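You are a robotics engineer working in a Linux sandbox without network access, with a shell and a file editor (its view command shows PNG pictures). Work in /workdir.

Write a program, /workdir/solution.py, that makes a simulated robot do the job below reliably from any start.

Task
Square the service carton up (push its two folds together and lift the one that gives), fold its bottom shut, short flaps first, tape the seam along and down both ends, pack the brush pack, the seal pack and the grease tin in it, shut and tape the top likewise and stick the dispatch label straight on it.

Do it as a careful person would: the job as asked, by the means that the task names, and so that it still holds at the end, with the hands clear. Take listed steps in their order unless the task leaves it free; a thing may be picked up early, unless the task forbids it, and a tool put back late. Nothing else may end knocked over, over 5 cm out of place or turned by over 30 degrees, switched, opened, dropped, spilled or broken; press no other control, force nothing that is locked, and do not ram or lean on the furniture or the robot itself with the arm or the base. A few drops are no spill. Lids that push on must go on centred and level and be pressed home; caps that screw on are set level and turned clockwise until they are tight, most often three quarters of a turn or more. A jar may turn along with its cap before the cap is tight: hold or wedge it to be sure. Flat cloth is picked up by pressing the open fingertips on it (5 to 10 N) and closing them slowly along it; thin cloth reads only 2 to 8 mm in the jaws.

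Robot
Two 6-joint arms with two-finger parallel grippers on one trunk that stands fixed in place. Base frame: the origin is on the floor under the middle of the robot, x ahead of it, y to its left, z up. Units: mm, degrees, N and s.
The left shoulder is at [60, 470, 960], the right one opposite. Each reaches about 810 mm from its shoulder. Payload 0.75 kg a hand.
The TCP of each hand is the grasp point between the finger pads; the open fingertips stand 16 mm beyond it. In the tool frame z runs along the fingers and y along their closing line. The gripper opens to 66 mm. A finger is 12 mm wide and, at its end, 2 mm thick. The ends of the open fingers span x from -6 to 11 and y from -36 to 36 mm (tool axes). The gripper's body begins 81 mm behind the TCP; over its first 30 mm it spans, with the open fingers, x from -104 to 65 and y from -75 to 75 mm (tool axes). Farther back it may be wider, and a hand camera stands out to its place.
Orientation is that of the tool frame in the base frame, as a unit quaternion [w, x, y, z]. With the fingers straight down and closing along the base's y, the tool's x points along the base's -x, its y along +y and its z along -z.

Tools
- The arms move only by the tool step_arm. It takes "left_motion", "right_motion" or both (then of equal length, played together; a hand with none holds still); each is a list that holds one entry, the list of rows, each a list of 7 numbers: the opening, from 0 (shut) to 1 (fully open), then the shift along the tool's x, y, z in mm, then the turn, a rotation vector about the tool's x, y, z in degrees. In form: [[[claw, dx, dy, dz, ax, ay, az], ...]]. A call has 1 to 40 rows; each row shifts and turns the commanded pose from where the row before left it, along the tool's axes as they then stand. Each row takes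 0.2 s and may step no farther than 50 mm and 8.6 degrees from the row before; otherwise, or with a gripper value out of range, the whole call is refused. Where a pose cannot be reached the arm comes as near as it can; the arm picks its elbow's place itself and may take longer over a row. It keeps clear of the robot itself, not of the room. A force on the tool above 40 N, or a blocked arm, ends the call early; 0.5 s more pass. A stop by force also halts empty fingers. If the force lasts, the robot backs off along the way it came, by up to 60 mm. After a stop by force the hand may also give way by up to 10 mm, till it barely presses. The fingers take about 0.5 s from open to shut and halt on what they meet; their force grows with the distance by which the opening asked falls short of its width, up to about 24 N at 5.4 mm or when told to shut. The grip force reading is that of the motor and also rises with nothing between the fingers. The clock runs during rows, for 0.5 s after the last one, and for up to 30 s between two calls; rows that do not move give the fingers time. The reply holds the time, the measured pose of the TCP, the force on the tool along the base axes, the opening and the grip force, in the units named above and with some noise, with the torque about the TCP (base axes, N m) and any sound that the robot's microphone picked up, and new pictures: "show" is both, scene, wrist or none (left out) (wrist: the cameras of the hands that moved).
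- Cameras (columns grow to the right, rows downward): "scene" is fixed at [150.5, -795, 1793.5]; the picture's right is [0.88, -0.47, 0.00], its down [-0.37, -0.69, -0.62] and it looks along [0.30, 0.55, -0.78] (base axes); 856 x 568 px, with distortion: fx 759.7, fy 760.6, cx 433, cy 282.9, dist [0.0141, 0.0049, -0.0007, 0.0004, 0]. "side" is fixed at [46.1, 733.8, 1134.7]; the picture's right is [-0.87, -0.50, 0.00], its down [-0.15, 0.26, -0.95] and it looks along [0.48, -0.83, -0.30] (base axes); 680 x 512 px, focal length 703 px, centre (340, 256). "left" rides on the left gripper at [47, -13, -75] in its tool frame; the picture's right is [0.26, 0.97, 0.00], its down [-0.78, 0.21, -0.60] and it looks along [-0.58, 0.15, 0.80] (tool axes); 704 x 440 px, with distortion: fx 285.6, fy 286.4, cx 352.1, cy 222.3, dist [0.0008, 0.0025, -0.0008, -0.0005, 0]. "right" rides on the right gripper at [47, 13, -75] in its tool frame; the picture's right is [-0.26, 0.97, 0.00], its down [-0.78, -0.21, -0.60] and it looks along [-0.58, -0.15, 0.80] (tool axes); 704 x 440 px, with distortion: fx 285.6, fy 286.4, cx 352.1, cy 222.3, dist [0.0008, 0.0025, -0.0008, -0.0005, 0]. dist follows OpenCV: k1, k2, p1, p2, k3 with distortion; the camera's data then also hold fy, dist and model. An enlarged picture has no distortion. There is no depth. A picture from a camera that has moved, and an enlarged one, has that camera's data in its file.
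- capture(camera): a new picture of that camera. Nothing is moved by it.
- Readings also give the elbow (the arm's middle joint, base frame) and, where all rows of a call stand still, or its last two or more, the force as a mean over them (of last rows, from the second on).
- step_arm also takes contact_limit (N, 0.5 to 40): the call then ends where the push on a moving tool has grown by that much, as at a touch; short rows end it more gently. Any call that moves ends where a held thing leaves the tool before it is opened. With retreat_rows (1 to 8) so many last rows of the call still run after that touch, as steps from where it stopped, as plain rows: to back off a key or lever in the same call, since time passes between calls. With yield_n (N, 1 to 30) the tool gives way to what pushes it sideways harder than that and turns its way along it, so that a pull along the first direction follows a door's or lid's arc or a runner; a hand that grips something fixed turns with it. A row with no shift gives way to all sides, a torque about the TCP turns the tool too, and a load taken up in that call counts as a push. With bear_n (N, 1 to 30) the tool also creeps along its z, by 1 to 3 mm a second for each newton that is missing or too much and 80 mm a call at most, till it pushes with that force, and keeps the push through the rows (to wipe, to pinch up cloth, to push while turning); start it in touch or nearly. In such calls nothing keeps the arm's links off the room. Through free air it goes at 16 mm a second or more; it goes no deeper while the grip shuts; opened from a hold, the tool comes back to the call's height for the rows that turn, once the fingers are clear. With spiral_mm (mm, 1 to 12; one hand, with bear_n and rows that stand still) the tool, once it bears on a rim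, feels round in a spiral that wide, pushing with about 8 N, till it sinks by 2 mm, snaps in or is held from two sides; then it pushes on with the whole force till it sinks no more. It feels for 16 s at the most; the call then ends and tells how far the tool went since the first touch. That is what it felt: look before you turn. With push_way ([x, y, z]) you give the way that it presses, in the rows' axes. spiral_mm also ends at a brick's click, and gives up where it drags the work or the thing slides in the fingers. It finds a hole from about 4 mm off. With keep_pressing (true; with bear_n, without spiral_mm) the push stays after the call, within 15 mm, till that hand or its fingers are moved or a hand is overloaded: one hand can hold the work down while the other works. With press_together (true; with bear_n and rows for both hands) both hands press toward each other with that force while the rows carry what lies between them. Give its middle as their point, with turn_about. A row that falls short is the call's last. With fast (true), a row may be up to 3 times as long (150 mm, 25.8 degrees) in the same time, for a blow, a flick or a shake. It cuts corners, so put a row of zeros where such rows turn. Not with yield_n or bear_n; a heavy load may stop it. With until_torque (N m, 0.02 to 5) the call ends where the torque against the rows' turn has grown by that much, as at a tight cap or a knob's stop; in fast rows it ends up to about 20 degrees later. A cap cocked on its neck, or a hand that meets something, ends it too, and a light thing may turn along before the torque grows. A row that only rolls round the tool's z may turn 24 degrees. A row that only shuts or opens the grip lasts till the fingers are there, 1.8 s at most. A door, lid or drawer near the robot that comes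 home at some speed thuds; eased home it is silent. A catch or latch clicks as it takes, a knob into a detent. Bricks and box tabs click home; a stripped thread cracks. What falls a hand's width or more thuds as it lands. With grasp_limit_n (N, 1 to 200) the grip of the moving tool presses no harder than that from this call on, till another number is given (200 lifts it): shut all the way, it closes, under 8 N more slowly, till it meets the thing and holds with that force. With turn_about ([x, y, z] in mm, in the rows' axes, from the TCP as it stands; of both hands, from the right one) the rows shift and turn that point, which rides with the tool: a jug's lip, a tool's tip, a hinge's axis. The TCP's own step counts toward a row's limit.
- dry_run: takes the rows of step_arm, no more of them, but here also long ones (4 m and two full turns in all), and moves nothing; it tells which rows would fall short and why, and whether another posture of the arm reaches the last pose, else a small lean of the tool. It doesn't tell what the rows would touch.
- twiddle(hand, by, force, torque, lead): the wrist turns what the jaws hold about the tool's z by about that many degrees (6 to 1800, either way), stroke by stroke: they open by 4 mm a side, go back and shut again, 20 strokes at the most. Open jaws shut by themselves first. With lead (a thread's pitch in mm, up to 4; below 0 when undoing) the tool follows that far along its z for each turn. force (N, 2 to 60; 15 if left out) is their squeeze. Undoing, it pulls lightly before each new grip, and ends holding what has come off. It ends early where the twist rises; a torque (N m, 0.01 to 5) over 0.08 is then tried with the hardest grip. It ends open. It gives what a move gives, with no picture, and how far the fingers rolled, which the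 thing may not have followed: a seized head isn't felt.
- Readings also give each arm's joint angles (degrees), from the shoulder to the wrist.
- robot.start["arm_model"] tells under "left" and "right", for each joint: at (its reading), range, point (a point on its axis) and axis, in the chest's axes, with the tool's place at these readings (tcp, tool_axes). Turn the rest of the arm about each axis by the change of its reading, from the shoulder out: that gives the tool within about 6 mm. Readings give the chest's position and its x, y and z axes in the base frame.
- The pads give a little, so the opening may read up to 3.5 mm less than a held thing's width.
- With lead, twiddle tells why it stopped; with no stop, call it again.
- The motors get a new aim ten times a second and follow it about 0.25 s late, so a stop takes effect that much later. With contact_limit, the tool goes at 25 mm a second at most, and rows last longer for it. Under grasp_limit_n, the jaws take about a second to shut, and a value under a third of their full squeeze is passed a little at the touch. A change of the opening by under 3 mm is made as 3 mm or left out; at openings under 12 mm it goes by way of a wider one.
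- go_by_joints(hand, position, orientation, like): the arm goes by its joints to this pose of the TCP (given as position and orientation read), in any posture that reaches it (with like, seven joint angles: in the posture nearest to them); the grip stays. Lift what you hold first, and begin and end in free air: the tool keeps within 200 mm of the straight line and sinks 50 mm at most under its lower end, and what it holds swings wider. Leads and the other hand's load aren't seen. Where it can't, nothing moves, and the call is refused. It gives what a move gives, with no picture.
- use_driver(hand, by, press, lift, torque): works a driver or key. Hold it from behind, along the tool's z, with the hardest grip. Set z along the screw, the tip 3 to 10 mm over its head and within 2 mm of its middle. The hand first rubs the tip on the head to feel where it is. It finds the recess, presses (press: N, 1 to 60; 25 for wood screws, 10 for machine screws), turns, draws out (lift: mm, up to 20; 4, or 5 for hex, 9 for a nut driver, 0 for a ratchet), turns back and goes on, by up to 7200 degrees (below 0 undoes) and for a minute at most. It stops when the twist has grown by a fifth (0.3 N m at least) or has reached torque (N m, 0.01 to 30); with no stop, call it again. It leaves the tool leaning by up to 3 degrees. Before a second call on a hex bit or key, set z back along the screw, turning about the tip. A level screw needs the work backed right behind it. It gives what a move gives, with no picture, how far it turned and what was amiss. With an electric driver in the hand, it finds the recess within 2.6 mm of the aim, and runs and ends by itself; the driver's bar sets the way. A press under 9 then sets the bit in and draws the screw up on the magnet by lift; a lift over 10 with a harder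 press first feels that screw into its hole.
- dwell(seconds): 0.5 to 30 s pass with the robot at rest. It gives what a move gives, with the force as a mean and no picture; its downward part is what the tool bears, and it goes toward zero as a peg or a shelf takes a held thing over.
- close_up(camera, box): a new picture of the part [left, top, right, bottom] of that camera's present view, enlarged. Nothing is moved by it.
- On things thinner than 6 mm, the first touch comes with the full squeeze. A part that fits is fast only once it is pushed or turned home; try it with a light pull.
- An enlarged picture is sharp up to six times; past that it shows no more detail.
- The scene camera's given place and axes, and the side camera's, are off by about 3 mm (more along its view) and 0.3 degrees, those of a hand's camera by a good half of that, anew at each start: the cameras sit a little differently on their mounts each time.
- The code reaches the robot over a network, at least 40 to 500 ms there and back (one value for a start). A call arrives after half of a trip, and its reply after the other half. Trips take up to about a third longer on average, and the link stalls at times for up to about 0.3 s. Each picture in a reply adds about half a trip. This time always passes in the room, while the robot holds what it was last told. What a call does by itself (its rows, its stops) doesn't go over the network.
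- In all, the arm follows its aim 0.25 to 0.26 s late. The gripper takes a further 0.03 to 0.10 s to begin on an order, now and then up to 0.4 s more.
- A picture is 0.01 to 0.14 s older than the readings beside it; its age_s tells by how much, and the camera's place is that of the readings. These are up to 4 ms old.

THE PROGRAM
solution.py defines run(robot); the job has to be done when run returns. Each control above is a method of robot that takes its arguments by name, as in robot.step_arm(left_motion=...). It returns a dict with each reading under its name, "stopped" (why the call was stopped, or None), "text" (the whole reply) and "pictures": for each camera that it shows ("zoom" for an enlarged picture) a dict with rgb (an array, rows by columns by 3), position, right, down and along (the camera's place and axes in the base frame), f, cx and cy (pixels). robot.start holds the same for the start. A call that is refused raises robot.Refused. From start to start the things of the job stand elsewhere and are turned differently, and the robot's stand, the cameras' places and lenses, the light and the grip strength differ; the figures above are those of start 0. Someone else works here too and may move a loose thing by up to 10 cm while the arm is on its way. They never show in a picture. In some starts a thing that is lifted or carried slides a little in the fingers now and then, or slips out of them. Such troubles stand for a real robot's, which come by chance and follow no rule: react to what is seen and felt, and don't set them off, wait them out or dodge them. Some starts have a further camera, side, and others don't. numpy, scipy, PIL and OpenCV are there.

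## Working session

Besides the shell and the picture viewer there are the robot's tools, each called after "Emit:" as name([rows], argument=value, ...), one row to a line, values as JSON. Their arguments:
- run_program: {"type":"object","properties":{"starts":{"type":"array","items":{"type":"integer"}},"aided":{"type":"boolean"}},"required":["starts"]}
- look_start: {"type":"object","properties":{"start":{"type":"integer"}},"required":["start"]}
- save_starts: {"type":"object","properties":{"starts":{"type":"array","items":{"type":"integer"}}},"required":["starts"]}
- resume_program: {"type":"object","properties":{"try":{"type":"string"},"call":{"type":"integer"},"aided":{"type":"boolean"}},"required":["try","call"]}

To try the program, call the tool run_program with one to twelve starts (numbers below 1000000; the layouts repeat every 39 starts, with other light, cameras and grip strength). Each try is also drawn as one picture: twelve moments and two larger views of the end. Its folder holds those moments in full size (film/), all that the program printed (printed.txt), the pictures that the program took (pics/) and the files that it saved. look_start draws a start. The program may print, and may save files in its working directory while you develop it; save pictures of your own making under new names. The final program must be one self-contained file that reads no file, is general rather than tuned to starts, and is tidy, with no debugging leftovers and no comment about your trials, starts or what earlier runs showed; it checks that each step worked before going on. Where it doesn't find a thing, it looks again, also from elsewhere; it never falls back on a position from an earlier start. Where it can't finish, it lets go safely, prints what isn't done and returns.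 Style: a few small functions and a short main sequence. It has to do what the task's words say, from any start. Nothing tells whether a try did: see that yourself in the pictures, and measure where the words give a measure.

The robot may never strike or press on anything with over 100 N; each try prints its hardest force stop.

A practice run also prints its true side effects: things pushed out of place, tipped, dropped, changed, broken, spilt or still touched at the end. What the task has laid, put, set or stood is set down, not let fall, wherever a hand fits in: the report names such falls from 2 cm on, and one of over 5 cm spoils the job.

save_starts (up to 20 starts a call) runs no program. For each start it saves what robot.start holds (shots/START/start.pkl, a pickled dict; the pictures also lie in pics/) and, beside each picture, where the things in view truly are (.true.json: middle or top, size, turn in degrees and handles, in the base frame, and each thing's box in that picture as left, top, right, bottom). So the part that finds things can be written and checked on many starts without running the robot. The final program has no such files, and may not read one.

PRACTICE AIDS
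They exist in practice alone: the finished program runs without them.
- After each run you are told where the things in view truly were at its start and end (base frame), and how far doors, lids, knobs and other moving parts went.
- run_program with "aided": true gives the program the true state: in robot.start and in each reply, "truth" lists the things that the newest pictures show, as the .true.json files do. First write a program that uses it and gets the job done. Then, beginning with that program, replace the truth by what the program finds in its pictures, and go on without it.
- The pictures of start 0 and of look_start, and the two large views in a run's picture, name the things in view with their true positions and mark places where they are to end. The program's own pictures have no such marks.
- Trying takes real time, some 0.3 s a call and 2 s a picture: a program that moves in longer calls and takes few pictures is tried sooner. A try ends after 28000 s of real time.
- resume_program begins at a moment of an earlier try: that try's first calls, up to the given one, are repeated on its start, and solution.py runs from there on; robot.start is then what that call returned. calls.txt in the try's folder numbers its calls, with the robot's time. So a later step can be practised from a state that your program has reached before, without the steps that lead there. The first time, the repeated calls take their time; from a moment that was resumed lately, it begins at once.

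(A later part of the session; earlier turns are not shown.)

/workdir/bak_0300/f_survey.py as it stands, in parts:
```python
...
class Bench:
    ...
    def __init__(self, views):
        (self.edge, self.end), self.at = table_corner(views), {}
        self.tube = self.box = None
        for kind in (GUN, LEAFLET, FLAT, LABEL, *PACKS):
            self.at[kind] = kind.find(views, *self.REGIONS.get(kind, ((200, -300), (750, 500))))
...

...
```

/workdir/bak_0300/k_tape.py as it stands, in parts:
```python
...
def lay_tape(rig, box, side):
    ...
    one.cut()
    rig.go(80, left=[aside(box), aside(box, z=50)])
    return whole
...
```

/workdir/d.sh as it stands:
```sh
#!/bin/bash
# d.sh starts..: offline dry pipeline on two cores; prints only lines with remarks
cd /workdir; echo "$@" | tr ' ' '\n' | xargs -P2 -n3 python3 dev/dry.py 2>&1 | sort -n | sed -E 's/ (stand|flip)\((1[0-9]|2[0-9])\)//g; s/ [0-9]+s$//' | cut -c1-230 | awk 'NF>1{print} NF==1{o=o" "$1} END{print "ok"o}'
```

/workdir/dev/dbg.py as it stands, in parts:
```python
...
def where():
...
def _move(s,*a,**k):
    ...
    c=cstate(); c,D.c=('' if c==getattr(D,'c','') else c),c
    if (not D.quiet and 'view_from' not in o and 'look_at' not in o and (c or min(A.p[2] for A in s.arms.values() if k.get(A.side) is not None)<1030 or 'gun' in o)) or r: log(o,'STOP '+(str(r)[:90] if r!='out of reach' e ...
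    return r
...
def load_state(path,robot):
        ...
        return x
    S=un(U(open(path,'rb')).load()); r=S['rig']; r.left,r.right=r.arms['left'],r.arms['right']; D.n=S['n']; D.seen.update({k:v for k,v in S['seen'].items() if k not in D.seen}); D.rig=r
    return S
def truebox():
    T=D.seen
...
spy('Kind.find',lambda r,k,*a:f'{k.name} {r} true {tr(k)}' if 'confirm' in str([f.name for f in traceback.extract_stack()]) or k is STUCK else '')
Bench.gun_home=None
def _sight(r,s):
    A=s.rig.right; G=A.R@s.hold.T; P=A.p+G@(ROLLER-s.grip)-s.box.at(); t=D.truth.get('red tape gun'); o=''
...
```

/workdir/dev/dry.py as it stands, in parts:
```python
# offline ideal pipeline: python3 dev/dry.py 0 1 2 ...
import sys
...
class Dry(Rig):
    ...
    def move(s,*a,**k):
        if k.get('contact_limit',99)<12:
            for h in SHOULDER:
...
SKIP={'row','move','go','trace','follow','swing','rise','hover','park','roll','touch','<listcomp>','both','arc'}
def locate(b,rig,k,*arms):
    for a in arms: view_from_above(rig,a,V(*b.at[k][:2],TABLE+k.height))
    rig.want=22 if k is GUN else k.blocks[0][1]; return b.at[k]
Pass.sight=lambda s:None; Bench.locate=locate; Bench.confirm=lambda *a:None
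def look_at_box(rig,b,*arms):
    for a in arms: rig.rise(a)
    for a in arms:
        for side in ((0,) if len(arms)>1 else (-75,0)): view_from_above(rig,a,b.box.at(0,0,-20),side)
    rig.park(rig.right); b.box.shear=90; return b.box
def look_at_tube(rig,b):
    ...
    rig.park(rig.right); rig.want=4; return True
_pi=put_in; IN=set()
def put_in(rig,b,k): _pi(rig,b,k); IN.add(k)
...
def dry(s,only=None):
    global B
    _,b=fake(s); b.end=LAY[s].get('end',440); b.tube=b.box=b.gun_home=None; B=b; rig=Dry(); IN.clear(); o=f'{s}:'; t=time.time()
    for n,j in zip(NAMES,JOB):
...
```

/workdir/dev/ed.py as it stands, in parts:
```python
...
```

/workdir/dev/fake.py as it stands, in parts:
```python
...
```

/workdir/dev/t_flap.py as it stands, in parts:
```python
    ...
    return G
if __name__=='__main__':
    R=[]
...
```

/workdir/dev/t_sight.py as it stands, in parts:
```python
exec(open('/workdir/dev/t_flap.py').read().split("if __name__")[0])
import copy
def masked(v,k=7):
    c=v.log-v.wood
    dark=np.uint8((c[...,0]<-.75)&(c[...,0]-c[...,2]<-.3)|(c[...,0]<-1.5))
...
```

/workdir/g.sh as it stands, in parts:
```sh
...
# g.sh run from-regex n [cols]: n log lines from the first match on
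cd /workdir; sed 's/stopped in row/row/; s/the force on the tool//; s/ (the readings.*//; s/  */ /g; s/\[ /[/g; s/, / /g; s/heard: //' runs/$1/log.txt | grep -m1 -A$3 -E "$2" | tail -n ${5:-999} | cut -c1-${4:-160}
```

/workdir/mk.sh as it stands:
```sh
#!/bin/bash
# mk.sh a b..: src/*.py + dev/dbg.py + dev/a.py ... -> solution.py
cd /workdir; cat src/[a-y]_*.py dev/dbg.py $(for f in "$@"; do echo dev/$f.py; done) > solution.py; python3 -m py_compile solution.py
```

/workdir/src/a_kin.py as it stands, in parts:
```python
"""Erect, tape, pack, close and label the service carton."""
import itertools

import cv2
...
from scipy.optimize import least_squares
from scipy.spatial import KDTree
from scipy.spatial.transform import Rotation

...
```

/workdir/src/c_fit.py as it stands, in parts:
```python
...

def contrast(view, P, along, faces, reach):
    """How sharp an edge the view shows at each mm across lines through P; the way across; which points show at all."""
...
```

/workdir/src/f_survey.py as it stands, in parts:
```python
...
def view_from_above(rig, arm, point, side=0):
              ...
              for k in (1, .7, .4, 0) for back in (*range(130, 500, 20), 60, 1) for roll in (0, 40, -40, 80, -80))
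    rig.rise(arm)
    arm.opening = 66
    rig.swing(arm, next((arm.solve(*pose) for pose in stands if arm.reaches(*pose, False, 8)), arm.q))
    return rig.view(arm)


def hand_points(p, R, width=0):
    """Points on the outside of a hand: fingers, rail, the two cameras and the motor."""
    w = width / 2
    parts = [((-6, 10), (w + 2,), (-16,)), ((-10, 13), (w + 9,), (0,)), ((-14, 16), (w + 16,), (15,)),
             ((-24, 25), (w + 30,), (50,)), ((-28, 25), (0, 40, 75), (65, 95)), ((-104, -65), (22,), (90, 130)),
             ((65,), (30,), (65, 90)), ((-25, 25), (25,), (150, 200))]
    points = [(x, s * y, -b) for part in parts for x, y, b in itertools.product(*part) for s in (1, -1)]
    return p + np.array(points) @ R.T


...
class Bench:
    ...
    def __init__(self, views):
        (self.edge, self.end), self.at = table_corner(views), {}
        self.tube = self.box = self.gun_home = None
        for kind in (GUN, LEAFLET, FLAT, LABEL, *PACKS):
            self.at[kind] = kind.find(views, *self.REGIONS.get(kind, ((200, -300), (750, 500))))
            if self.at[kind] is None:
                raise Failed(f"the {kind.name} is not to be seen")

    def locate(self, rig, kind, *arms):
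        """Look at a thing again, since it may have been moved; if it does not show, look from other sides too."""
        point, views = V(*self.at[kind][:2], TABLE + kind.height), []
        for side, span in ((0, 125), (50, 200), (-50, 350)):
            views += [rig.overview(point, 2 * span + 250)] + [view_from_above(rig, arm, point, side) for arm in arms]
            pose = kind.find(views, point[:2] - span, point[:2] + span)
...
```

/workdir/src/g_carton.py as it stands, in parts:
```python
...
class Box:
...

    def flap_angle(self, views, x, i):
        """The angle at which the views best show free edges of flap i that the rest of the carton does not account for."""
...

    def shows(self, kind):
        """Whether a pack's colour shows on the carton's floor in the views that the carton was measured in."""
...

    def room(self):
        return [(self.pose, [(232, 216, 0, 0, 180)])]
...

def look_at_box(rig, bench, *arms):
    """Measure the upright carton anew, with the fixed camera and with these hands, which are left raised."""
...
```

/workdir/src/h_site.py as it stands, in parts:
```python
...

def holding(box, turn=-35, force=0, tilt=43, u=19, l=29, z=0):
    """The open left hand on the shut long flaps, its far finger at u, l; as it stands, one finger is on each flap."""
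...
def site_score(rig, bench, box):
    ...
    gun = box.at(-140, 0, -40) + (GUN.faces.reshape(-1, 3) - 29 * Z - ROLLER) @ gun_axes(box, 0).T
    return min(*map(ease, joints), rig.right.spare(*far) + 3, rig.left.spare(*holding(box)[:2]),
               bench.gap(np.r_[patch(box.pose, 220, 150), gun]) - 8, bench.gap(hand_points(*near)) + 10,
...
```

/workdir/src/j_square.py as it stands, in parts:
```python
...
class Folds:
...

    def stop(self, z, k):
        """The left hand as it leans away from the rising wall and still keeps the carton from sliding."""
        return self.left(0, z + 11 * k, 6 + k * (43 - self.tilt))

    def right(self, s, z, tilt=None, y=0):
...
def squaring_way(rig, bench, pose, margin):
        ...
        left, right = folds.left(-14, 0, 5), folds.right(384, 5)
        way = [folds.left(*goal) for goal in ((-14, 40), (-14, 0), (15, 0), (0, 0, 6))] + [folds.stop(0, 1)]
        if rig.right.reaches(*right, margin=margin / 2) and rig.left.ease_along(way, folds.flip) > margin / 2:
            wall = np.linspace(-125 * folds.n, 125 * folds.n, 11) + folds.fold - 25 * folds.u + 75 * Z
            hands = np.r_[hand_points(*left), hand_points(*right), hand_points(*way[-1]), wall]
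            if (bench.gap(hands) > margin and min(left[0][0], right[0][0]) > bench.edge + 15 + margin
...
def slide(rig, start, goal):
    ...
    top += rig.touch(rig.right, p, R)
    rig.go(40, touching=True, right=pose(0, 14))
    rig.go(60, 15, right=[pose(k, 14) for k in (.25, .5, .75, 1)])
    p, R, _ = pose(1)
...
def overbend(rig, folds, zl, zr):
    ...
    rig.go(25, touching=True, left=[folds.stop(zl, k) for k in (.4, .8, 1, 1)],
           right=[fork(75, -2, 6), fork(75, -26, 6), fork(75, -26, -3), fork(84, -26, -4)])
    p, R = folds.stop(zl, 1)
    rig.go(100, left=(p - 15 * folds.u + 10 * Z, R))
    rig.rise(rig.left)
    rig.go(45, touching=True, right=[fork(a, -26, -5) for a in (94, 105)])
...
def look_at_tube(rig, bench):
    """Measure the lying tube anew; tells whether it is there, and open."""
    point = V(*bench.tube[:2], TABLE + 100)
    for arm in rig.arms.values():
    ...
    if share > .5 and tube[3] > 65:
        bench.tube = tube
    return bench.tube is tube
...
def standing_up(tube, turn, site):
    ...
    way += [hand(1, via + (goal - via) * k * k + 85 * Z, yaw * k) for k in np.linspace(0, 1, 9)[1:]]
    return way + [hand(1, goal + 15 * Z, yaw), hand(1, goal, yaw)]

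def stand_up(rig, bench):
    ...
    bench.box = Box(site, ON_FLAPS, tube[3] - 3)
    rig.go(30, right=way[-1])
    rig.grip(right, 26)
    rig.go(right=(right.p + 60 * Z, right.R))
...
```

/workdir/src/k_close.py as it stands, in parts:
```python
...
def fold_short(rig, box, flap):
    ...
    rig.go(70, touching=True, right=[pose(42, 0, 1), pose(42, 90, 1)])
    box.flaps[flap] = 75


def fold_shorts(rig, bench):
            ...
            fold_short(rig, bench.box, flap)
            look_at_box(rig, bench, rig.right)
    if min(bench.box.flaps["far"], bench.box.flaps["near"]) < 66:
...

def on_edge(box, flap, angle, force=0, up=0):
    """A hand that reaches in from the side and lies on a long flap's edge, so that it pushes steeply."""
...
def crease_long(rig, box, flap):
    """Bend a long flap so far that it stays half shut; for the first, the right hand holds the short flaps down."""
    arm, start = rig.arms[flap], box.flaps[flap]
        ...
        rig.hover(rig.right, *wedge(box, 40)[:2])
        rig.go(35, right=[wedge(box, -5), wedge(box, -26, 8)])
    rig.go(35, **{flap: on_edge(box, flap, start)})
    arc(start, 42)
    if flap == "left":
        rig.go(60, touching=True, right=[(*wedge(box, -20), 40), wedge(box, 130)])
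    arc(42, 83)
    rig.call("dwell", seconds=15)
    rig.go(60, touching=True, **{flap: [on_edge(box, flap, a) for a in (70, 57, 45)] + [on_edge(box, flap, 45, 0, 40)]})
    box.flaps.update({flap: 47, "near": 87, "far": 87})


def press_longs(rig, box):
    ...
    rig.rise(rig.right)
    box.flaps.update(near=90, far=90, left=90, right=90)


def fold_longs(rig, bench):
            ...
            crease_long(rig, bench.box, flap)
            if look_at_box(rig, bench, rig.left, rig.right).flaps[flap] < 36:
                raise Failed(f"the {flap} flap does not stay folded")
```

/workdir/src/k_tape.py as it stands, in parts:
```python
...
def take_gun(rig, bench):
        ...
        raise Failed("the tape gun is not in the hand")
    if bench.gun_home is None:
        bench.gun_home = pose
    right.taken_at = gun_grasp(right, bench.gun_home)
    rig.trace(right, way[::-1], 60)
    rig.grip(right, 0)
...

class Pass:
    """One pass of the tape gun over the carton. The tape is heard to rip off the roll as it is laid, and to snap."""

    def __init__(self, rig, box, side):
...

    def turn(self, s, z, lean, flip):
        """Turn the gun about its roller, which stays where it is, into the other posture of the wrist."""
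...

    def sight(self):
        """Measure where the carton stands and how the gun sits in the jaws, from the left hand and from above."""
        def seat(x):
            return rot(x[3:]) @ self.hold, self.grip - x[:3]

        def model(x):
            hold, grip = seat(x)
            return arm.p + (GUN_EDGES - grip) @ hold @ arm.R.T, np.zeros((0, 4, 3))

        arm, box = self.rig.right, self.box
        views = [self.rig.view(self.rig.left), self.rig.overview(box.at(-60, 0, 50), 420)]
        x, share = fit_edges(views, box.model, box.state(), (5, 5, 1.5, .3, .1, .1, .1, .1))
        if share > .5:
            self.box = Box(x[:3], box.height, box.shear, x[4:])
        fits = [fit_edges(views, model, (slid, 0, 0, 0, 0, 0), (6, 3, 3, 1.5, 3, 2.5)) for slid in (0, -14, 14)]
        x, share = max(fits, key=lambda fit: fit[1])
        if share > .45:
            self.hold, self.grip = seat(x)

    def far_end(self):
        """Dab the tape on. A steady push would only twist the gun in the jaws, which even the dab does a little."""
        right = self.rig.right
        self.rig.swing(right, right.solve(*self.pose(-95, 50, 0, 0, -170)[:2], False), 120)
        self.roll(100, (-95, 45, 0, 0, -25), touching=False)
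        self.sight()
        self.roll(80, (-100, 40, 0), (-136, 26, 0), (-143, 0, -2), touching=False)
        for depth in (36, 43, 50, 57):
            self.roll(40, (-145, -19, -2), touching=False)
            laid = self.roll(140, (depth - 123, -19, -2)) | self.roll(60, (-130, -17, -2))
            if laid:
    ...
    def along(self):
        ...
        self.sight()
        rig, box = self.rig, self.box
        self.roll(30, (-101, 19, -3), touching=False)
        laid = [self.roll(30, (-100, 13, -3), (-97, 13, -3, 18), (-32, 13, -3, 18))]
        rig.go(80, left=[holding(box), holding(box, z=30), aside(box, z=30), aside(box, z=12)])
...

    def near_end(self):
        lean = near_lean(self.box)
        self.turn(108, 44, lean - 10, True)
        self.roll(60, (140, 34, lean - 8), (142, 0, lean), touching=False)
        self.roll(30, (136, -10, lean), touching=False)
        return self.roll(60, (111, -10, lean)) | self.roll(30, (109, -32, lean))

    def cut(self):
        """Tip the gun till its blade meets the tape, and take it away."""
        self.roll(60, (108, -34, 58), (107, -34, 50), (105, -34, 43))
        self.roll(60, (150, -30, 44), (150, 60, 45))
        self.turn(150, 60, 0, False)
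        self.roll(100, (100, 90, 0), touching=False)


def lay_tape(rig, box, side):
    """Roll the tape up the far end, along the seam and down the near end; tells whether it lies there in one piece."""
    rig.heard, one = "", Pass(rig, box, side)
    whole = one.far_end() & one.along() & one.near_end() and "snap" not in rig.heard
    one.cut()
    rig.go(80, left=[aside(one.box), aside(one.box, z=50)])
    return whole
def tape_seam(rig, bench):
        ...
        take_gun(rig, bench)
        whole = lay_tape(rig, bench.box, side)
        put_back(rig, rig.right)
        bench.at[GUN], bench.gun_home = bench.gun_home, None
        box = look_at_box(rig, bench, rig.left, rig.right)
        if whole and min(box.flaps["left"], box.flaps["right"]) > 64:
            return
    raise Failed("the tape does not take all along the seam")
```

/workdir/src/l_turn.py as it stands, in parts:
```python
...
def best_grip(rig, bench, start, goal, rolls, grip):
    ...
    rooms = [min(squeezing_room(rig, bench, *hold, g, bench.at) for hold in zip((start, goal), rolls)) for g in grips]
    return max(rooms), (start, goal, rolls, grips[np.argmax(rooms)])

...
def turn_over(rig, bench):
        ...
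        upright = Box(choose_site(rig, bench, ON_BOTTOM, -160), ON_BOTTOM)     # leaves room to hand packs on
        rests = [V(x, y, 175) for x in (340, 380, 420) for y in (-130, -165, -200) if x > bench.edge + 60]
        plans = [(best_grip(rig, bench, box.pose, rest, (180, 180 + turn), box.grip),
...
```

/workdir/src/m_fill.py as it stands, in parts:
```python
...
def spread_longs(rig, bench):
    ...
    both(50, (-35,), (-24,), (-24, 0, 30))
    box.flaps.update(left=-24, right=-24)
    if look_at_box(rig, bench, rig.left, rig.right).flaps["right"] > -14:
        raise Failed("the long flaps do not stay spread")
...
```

```bash
cd /workdir; F='s/stopped in row/row/; s/the force on the tool//; s/ (the readings.*//; s/  */ /g; s/\[ /[/g; s/, / /g; s/heard: //; s/ c\[.*//'; for r in 17 0; do grep -B7 -m1 "gun is not in the hand" runs/095_start$r/log.txt | sed "$F" | cut -c1-130; grep -E "locate tape|take_gun grip" runs/095_start$r/log.txt | sed "$F" | cut -c1-90 | head -5; done;  grep -B5 -m1 "seal pack is not in the hand" runs/095_start6/log.txt | sed "$F" | cut -c1-170; grep -B4 -m1 "held thing left" runs/095_start19/log.txt | sed "$F" | cut -c1-170
```

```text
#418 press_longs:1384 R[465 -139 1041] e[0 -1 -9] F[0 0 -4] w39.1
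 > Bench.locate tape gun [442.5 -501.5 12.1] true [439. -504. 11.] (10s)
#423 take_gun:1411 R[425 -595 1065] e[1 -1 -1] F[6 -1 2] w50.2
#425 take_gun:1411 R[406 -526 1052] e[-3 0 2] F[7 -1 1] w50.2 
#426 take_gun:1411 R[410 -524 837] e[1 2 -3] F[-5 1 3] w50.2
 > Kind.find tape gun [447.4 -502.6 12.8] true [439. -504. 11.] 
#430 take_gun:1413 R[410 -529 764] e[1 -2 3] F[-4 2 4] w50.2 
 ! the tape gun is not in the hand; trying again
 > Bench.locate tape gun [438. -503.6 11.1] true [434. -506. 10.] (9s)
 > take_gun grip 32.8 q[-19. 23. 143. -46. -24. 18.] (50s)
 > Bench.locate tape gun [442.5 -501.5 12.1] true [439. -504. 11.] (10s)
 > Bench.locate tape gun [443.9 -501.7 12.9] true [440. -504. 12.] (10s)
 > take_gun grip 32.9 q[-19. 23. 142. 130. 23. -159.] (52s)
#637 press_longs:1384 R[482 -182 1057] e[0 -2 7] F[-14 -10 -9] w41.1
 > Bench.locate tape gun [524.8 -453.3 11. ] true [520. -459. 10.] (8s)
#642 take_gun:1411 R[508 -523 1050] e[0 -2 1] F[9 0 0] w49.9 
#644 take_gun:1411 R[486 -478 1054] e[-5 0 4] F[8 1 1] w49.9 
#645 take_gun:1411 R[492 -477 839] e[1 1 -1] F[-6 1 3] w49.9
 > Kind.find tape gun [528.1 -452.7 11.5] true [520. -459. 10.] 
#649 take_gun:1413 R[492 -478 764] e[1 0 3] F[-8 0 7] w49.9
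 ! the tape gun is not in the hand; trying again
 > Bench.locate tape gun [489.8 -449.9 11.1] true [484. -456. 10.] 
 > take_gun grip 23.5 q[-5. 25. 133. -36. -16. 22.] (43s)
 > Bench.locate tape gun [495.1 -452.4 10.8] true [490. -458. 10.] (9s)
 > take_gun grip 23.6 q[-5. 26. 132. -38. -15. 23.] (52s)
 > Bench.locate tape gun [501.9 -452.8 11. ] true [496. -459. 10.] (9s)
#74 take:1010 L[288 -98 834] e[5 1 -2] F[2 -3 3] w65.9 s[292 -101 753]y168t0
#75 take:1010 L[279 -99 828] e[-4 0 -7] F[2 -5 -2] w65.9 s[292 -101 753]y168t0 
 > Kind.find seal pack [295.4 -101.2 -12.7] true [292. -101. 168.] 
#79 take:1012 L[291 -101 798] e[3 0 10] F[-6 16 1] w65.9 s[273 -40 753]y172t0 
#80 take:1013 L[291 -111 783] e[-2 -9 16] F[-5 6 11] w65.6 s[273 -47 761]y172t22 
 ! the seal pack is not in the hand; trying again
#439 take:1010 L[323 99 838] e[1 -1 1] F[1 -2 3] w65.9 s[322 97 753]y176t0
 > Kind.find seal pack [324. 98.2 -5.7] true [322. 97. 176.] 
#443 take:1012 L[322 99 790] e[0 0 1] F[2 -2 4] w65.9 s[322 97 753]y176t0 
#444 take:1013 L[320 101 765] e[-2 2 -2] F[-1 3 2] w65.9 s[322 97 753]y176t0 
#446 take:1018 L[325 97 817] e[3 -2 0] F[2 -2 0] w23.8 s[324 98 753]y174t0 STOP row 4 (left hand): the held thing left the tool; the commanded pose is now the 
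```

```bash
cd /workdir; python3 - <<'E'
exec(open('dev/ed.py').read())
sub('a_kin','from scipy.spatial import KDTree\n','')
sub('a_kin','import itertools\n','import copy\nimport itertools\n')
cut('g_carton','    def flap_angle(','    def shows(','')
# ---- views
sub('c_fit','def contrast(','''def without_robot(view):
    """The view with its big dark patches, which are the robot's own, blanked out."""
    view, c = copy.copy(view), view.log - view.wood
    dark = np.uint8((c[..., 0] < -.75) & (c[..., 0] - c[..., 2] < -.3) | (c[..., 0] < -1.5))
    dark = cv2.morphologyEx(dark, cv2.MORPH_OPEN, np.ones((41, 41) if view.name == "scene" else (7, 7)))
    view.log = np.where(cv2.dilate(dark, np.ones((7, 7)))[..., None], np.float32("nan"), view.log)
    return view


def contrast(''')
sub('f_survey','''    rig.rise(arm)
    arm.opening = 66
    rig.swing(arm, next((arm.solve(*pose) for pose in stands if arm.reaches(*pose, False, 8)), arm.q))
    return rig.view(arm)
''','''    arm.opening = 66
    rig.swing(arm, next((arm.solve(*pose) for pose in stands if arm.reaches(*pose, False, 8)), arm.q))
    return rig.view(arm)


def views_of(rig, arms, point, size, sides=(0,)):
    """Pictures of a place from these hands and from the fixed camera, which the right arm makes way for."""
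    for arm in arms:
        rig.rise(arm)
    views = [view_from_above(rig, rig.right, point, side) for side in sides if rig.right in arms]
    rig.park(rig.right)
    views += [rig.overview(point, size)]
    return views + [view_from_above(rig, rig.left, point, side) for side in sides if rig.left in arms]
''')
sub('f_survey','views += [rig.overview(point, 2 * span + 250)] + [view_from_above(rig, arm, point, side) for arm in arms]','views += views_of(rig, arms, point, 2 * span + 250, (side,))')
sub('f_survey','''        self.tube = self.box = self.gun_home = None
''','''        self.tube = self.box = None
''')
sub('f_survey','''                raise Failed(f"the {kind.name} is not to be seen")

    def locate''','''                raise Failed(f"the {kind.name} is not to be seen")
        self.gun_home, self.gun_in_use = self.at[GUN], False

    def locate''')
cut('g_carton','def look_at_box(',None,'''def look_at_box(rig, bench, *arms, **bent):
    """Measure the upright carton anew; bent names flaps that should have come to a new angle, if all went well."""
    box, views = bench.box, []
    spread = 12, 12, 4, 4 if box.height == ON_FLAPS else .3, 8, 8, 8, 8
    for sides in ((0,) if len(arms) > 1 else (-75, 0), (45, -40)):
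        views += views_of(rig, arms, box.at(0, 0, -20), 480, sides)
        x, share = search(views, box.model, V(*box.pose, box.shear, *{**box.flaps, **bent}.values()), spread)
        if bent:
            unbent = fit_edges(views, box.model, V(*x[:4], *box.flaps.values()), spread)
            x, share = unbent if unbent[1] > share else (x, share)
        if share > .5:
            bench.box = Box(x[:3], box.height, x[3], x[4:], views)
            return bench.box
    raise Failed("the carton is not to be seen upright")


''')
# ---- squaring
sub('j_square','''    def stop(self, z, k):
        """The left hand as it leans away from the rising wall and still keeps the carton from sliding."""
        return self.left(0, z + 11 * k, 6 + k * (43 - self.tilt))
''','''    def stop(self, z, k, away=0):
        """The left hand as it leans away from the rising wall and still keeps the carton from sliding."""
        return self.left(-away, z + 11 * k + away, 6 + k * (43 - self.tilt))
''')
sub('j_square','+ [folds.stop(0, 1)]','+ [folds.stop(0, 1), folds.stop(0, 1, 45)]')
sub('j_square','hand_points(*way[-1]), wall]','hand_points(*way[-2]), hand_points(*way[-1]), wall]')
sub('j_square','''fork(84, -26, -4)])
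    p, R = folds.stop(zl, 1)
    rig.go(100, left=(p - 15 * folds.u + 10 * Z, R))
''','''fork(82, -26, -4)])
    rig.go(100, left=folds.stop(zl, 1, 45))
''')
sub('j_square','right=pose(0, 14))','right=pose(0, 20))')
sub('j_square','pose(k, 14) for','pose(k, 20) for')
cut('j_square','    point = V(*bench.tube[:2], TABLE + 100)','        bench.tube = tube','''    views = views_of(rig, (rig.left, rig.right), V(*bench.tube[:2], TABLE + 100), 480)
    tube, share = search(views, lying, bench.tube, (12, 12, 4, 8))
    if share > .6 and tube[3] > 65:
''')
sub('j_square','    rig.go(30, right=way[-1])\n','    rig.move(30, contact_limit=12, right=way[-1])\n')
sub('j_square','hand(1, goal + 15 * Z, yaw)','hand(1, goal + 35 * Z, yaw)')
# ---- folding
sub('k_close','''    box.flaps[flap] = 75

''','''
''')
sub('k_close','look_at_box(rig, bench, rig.right)','look_at_box(rig, bench, rig.right, **{flap: 75})')
sub('k_close','''    """Bend a long flap so far that it stays half shut; for the first, the right hand holds the short flaps down."""''',
'''    """Bend a long flap so far that it stays half shut.

    For the left flap, the right hand holds the short ones down; for the right flap, the left hand backs the carton."""''')
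sub('k_close','''wedge(box, -26, 8)])
''','''wedge(box, -26, 8)])
    else:
        rig.left.opening = 66
        rig.hover(rig.left, *backing(box, 15)[:2])
        rig.go(35, left=backing(box))
''')
sub('k_close','''    box.flaps.update({flap: 47, "near": 87, "far": 87})
''','')
sub('k_close','if look_at_box(rig, bench, rig.left, rig.right).flaps[flap] < 36:','if look_at_box(rig, bench, rig.left, rig.right, near=87, far=87, **{flap: 50}).flaps[flap] < 36:')
sub('k_close','def on_edge(','''def backing(box, away=0):
    """The open left hand against the carton's left wall."""
    return holding(box, -90, 0, 45, -34, 82 + away, away - 25)


def on_edge(''')
sub('m_fill','''    box.flaps.update(left=-24, right=-24)
    if look_at_box(rig, bench, rig.left, rig.right).flaps''','''    if look_at_box(rig, bench, rig.left, rig.right, left=-26, right=-26).flaps''')
# ---- flip
sub('l_turn','''    return max(rooms), (start''','''    swept = np.r_[patch((start + goal) / 2, 270, 160, 30), patch(goal, 230, 160)]
    return min(max(rooms), bench.gap(swept, bench.at)), (start''')
sub('l_turn','for y in (-130, -165, -200)','for y in (-130, -165, -195, -215)')
# ---- tape
sub('h_site','def holding(','''def gun_turn(arm, box, count, hold=HOLD, grip=GRIP):
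    """Joint angles that turn the gun about its roller, over the near edge, into the other posture of the wrist."""
    ends = [arm.solve(*gun_pose(box, 108, 44, lean, hold, grip), lean > 0) for lean in (0, near_lean(box) - 10)]
    return [arm.bring(q, box.at(108, 0, 44), hold.T @ (ROLLER - grip)) for q in np.linspace(*ends, count)]


def holding(''')
sub('h_site','''    return min(*map(ease, joints), rig''','''    return min(*map(ease, joints), *map(slack, gun_turn(rig.right, box, 5)), rig''')
cut('k_tape','    def turn(self','    def sight(','')
cut('k_tape','    def sight(','    def far_end','''    def sight(self):
        """Measure how the gun sits in the jaws, from above and from the left hand, whose aim is first set by the carton."""
        def carton(x):
            return [(P - view.p) @ rot(x[:3]).T + view.p + x[3] * box.l for P in box.model(box.state())]

        def seat(x):
            return rot(x[3:]) @ self.hold, self.grip - x[:3]

        def gun(x):
            hold, grip = seat(x)
            return [arm.p + (P - grip) @ hold @ arm.R.T for P in (GUN_EDGES, GUN_FACES)]

        arm, box, view = self.rig.right, self.box, without_robot(self.rig.view(self.rig.left))
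        x = fit_edges([view], carton, (0, 0, 0, 0), (.7, .7, .7, 4))[0]
        view.p, view.R = view.p - x[3] * box.l, rot(-x[:3]) @ view.R
        views = [view, without_robot(self.rig.overview(box.at(-60, 0, 50), 420))]
        fits = [fit_edges(views, gun, (slid, 0, 0, 0, 0, 0), (6, 3, 3, 1.5, 3, 2.5)) for slid in (0, -14, 14)]
        x, share = max(fits, key=lambda fit: fit[1] - abs(fit[0][0]) / 700)
        if share > .65:
            self.hold, self.grip = seat(x)

''')
sub('k_tape','''

class Pass:''','''
GUN_FACES = np.concatenate([solid(oblong(76, 76), -23, 23) @ rot(Z * a) + V(35.5, 7.5, 0) for a in (0, 45)]
                           + [[sheet(V(85.3, 30.7, -23), V(45.3, -86.3, 0), 46 * Z)]])


class Pass:''')
sub('k_tape','''            self.roll(40, (-145, -19, -2), touching=False)
            laid = self.roll(140, (depth - 123, -19, -2)) | self.roll(60, (-130, -17, -2))''','''            self.roll(40, (-145, -14, -2), touching=False)
            laid = self.roll(140, (depth - 123, -14, -2)) | self.roll(60, (-130, -12, -2))''')
cut('k_tape','    def near_end(self)','def lay_tape','''    def near_end(self):
        """Roll down the near wall; if no tape takes, the roller is beside the seam's line."""
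        lean, side = near_lean(self.box), self.side
        self.rig.follow(self.rig.right, gun_turn(self.rig.right, self.box, 41, self.hold, self.grip), 200)
        self.roll(60, (140, 34, lean - 8), (142, 0, lean), touching=False)
        for self.side in (side, side - 13, side + 13):
            self.roll(30, (136, -10, lean), touching=False)
            if self.roll(60, (111, -10, lean)) | self.roll(30, (109, -36, lean)):
                return True
            self.roll(60, (136, -36, lean))
        return False

    def cut(self):
        """Tip the gun till its blade meets the tape, and take it away."""
        self.roll(60, (108, -38, 58), (107, -38, 50), (105, -38, 43))
        self.roll(60, (150, -32, 44), (150, 44, 50))
        self.rig.follow(self.rig.right, gun_turn(self.rig.right, self.box, 41, self.hold, self.grip)[::-1], 200)
        self.roll(100, (100, 90, 0), touching=False)


''')
sub('k_tape','''    if bench.gun_home is None:
        bench.gun_home = pose
    right.taken_at = gun_grasp(right, bench.gun_home)
''','''    if not bench.gun_in_use and norm((pose - bench.gun_home)[:2]) > 25:
        bench.gun_home = pose
    right.taken_at, bench.gun_in_use = gun_grasp(right, bench.gun_home), True
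''')
sub('k_tape','bench.at[GUN], bench.gun_home = bench.gun_home, None','bench.at[GUN], bench.gun_in_use = bench.gun_home, False')
sub('k_tape','aside(one.box), aside(one.box, z=50)','aside(box), aside(box, z=50)')
sub('k_tape','''        self.sight()
        rig, box = self.rig, self.box
''','''        rig, box = self.rig, self.box
        self.sight()
''')
E
cat > /tmp/a.py <<'E'
exec(open('/workdir/dev/t_flap.py').read().split("if __name__")[0])
for run in ('runs/095_start0','runs/095_start6','runs/095_start17','runs/095_start19',glob.glob('runs/094*')[0]):
  G=[g for g in groups(run) if g[2][1]>85 and g[2][3]>85][:1]
  for g,B,f,n in G:
    o=run[-2:]
    for v in g:
        o+=' |'+v.name[0]
        for l in (0,50):
            P=np.array([[B.at(u,l+d,4) for d in (-10,-5,5,10)] for u in np.arange(-90,91,15)]); c=colours(v,P)-v.wood
            w,y=np.median(c[...,0]-c[...,1],1),np.median(c[...,1]-c[...,2],1)
            o+=f' w{np.min(w):.2f}/{np.median(w):.2f}/{np.max(w):.2f} y{np.min(y):.2f}/{np.median(y):.2f}/{np.max(y):.2f};'
    print(o.replace('0.','.'))
E
python3 /tmp/a.py
```

```text
t0 |s w.08/.33/.35 y.09/.65/.76; w.07/.07/.08 y.07/.07/.08; |r w.07/.27/.35 y.08/.36/.66; w.05/.07/.08 y.06/.08/.09; |l w.07/.20/.25 y.01/.26/.38; w.04/.05/.06 y.05/.07/.08;
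t6 |s w.34/.35/.36 y.66/.70/.75; w.05/.07/.08 y.04/.05/.07; |r w.26/.31/.36 y.32/.52/.75; w.05/.06/.10 y.03/.06/.07; |l w.12/.31/.34 y.15/.46/.60; w-.07/.07/.07 y-.17/.07/.08;
17 |s w.34/.35/.37 y.66/.70/.78; w.05/.06/.08 y.05/.06/.08; |r w.23/.30/.36 y.22/.47/.77; w.05/.06/.07 y.04/.07/.09; |l w.29/.30/.33 y.40/.47/.55; w.06/.06/.07 y.06/.07/.08;
19 |s w.35/.36/.38 y.62/.66/.70; w.09/.10/.10 y.07/.09/.10; |r w.29/.34/.39 y.30/.53/.76; w.07/.09/.10 y.03/.07/.08; |l w.29/.31/.33 y.34/.41/.47; w.08/.09/.10 y.09/.10/.11;
t9 |s w.36/.36/.37 y.66/.71/.74; w.06/.07/.08 y.05/.06/.07; |r w.27/.33/.38 y.31/.54/.77; w.07/.08/.09 y.06/.07/.09; |l w.30/.32/.34 y.39/.43/.54; w.08/.10/.10 y.09/.09/.10;
```

```bash
cd /workdir; python3 - <<'E'
exec(open('dev/ed.py').read())
sub('g_carton','''    def room(self):''','''    def taped(self):
        """Whether the tape's amber shows all along the seam in those views."""
        P = np.array([[self.at(u, l, 4) for l in (-10, -5, 5, 10)] for u in range(-90, 91, 15)])
        warm = [np.median((colours(v, P) - v.wood) @ (X - Y), 1) for v in self.views]
        return (np.nan_to_num(warm).max(0) > .18).all()

    def bent(self, **flaps):
        return Box(self.pose, self.height, self.shear, {**self.flaps, **flaps}.values())

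    def room(self):''')
sub('g_carton','''    box, views = bench.box, []
''','''    box, hoped, views = bench.box, bench.box.bent(**bent), []
''')
sub('g_carton','search(views, box.model, V(*box.pose, box.shear, *{**box.flaps, **bent}.values()), spread)','search(views, hoped.model, hoped.state(), spread)')
sub('k_close','''    box.flaps.update(near=90, far=90, left=90, right=90)
''','')
sub('k_tape','lay_tape(rig, bench.box, side)','lay_tape(rig, bench.box.bent(left=90, right=90), side)')
sub('k_tape','''        box = look_at_box(rig, bench, rig.left, rig.right)
        if whole and min(box.flaps["left"], box.flaps["right"]) > 64:
''','''        if look_at_box(rig, bench, rig.left, rig.right, left=90, right=90).taped() and whole:
''')
s=open('dev/dry.py').read()
i=s.index('def locate(');j=s.index('_pi=put_in')
s=s[:i]+'''def locate(b,rig,k,*arms):
    views_of(rig,arms,V(*b.at[k][:2],TABLE+k.height),500)
    rig.want=22 if k is GUN else k.blocks[0][1]; return b.at[k]
Pass.sight=lambda s:None; Bench.locate=locate; Bench.confirm=lambda *a:None; Box.taped=lambda s:True
def look_at_box(rig,b,*arms,**bent):
    views_of(rig,arms,b.box.at(0,0,-20),480,(0,) if len(arms)>1 else (-75,0)); b.box=b.box.bent(**bent); b.box.shear=90; return b.box
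def look_at_tube(rig,b):
    views_of(rig,(rig.left,rig.right),V(*b.tube[:2],TABLE+100),480); rig.want=4; return True
'''+s[j:]
s=s.replace('b.tube=b.box=b.gun_home=None;','b.tube=b.box=None; b.gun_home,b.gun_in_use=b.at[GUN],False;').replace("if k.get('contact_limit',99)<12:","if k.get('contact_limit',99)<12:")
open('dev/dry.py','w').write(s)
s=open('dev/dbg.py').read()
s=s.replace("Bench.gun_home=None\n","Bench.gun_in_use=False\nspy('Rig.grip',lambda r,s,a,w,*f:f'{a.side[0]} {a.width:.1f} {s.reply[a.side+\"_grasp_force\"]}' if w==0 else '')\nspy('Box.taped',lambda r,b:f'{r}')\n")
s=s.replace("'view_from' not in o and","'view_from' not in o and 'views_of' not in o and")
s=s.replace("    r=S['rig']; r.left","    r=S['rig']; r.left").replace("D.rig=r\n    return S","D.rig=r\n    if S['bench'].gun_home is None: S['bench'].gun_home=S['bench'].at[GUN]\n    return S")
open('dev/dbg.py','w').write(s)
E
time ./d.sh $(seq 0 38)
```

```text
6: flip(gap-1lcarry -1) label(gap1llay_label)
10: flip(9)
19: flip(gap1lcarry 2) seal(j5=3rput_in)
21: label(gap1llay_label)
23: flip(gap-5lcarry 6) seal(j5=2rput_in) label(gap1llay_label)
24: label(gap1llay_label)
26: stand(step24rstand_up 22)
28: square(step32loverbend gap2ltake)
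31: label(gap-1ltake_label)
33: flip(gap1lcarry 6) longs2(slack-1lcrease_longJ2)
37: flip(8) seal(j5=3rput_in)
ok 0: 1: 2: 3: 4: 5: 7: 8: 9: 11: 12: 13: 14: 15: 16: 17: 18: 20: 22: 25: 27: 29: 30: 32: 34: 35: 36: 38:
real	7m10.585s
user	13m21.448s
sys	0m0.878s
```

```bash
cd /workdir; echo "dict()" > cfg.txt; ./mk.sh main; python3 -c "import solution"
```

```text
(no output)
```

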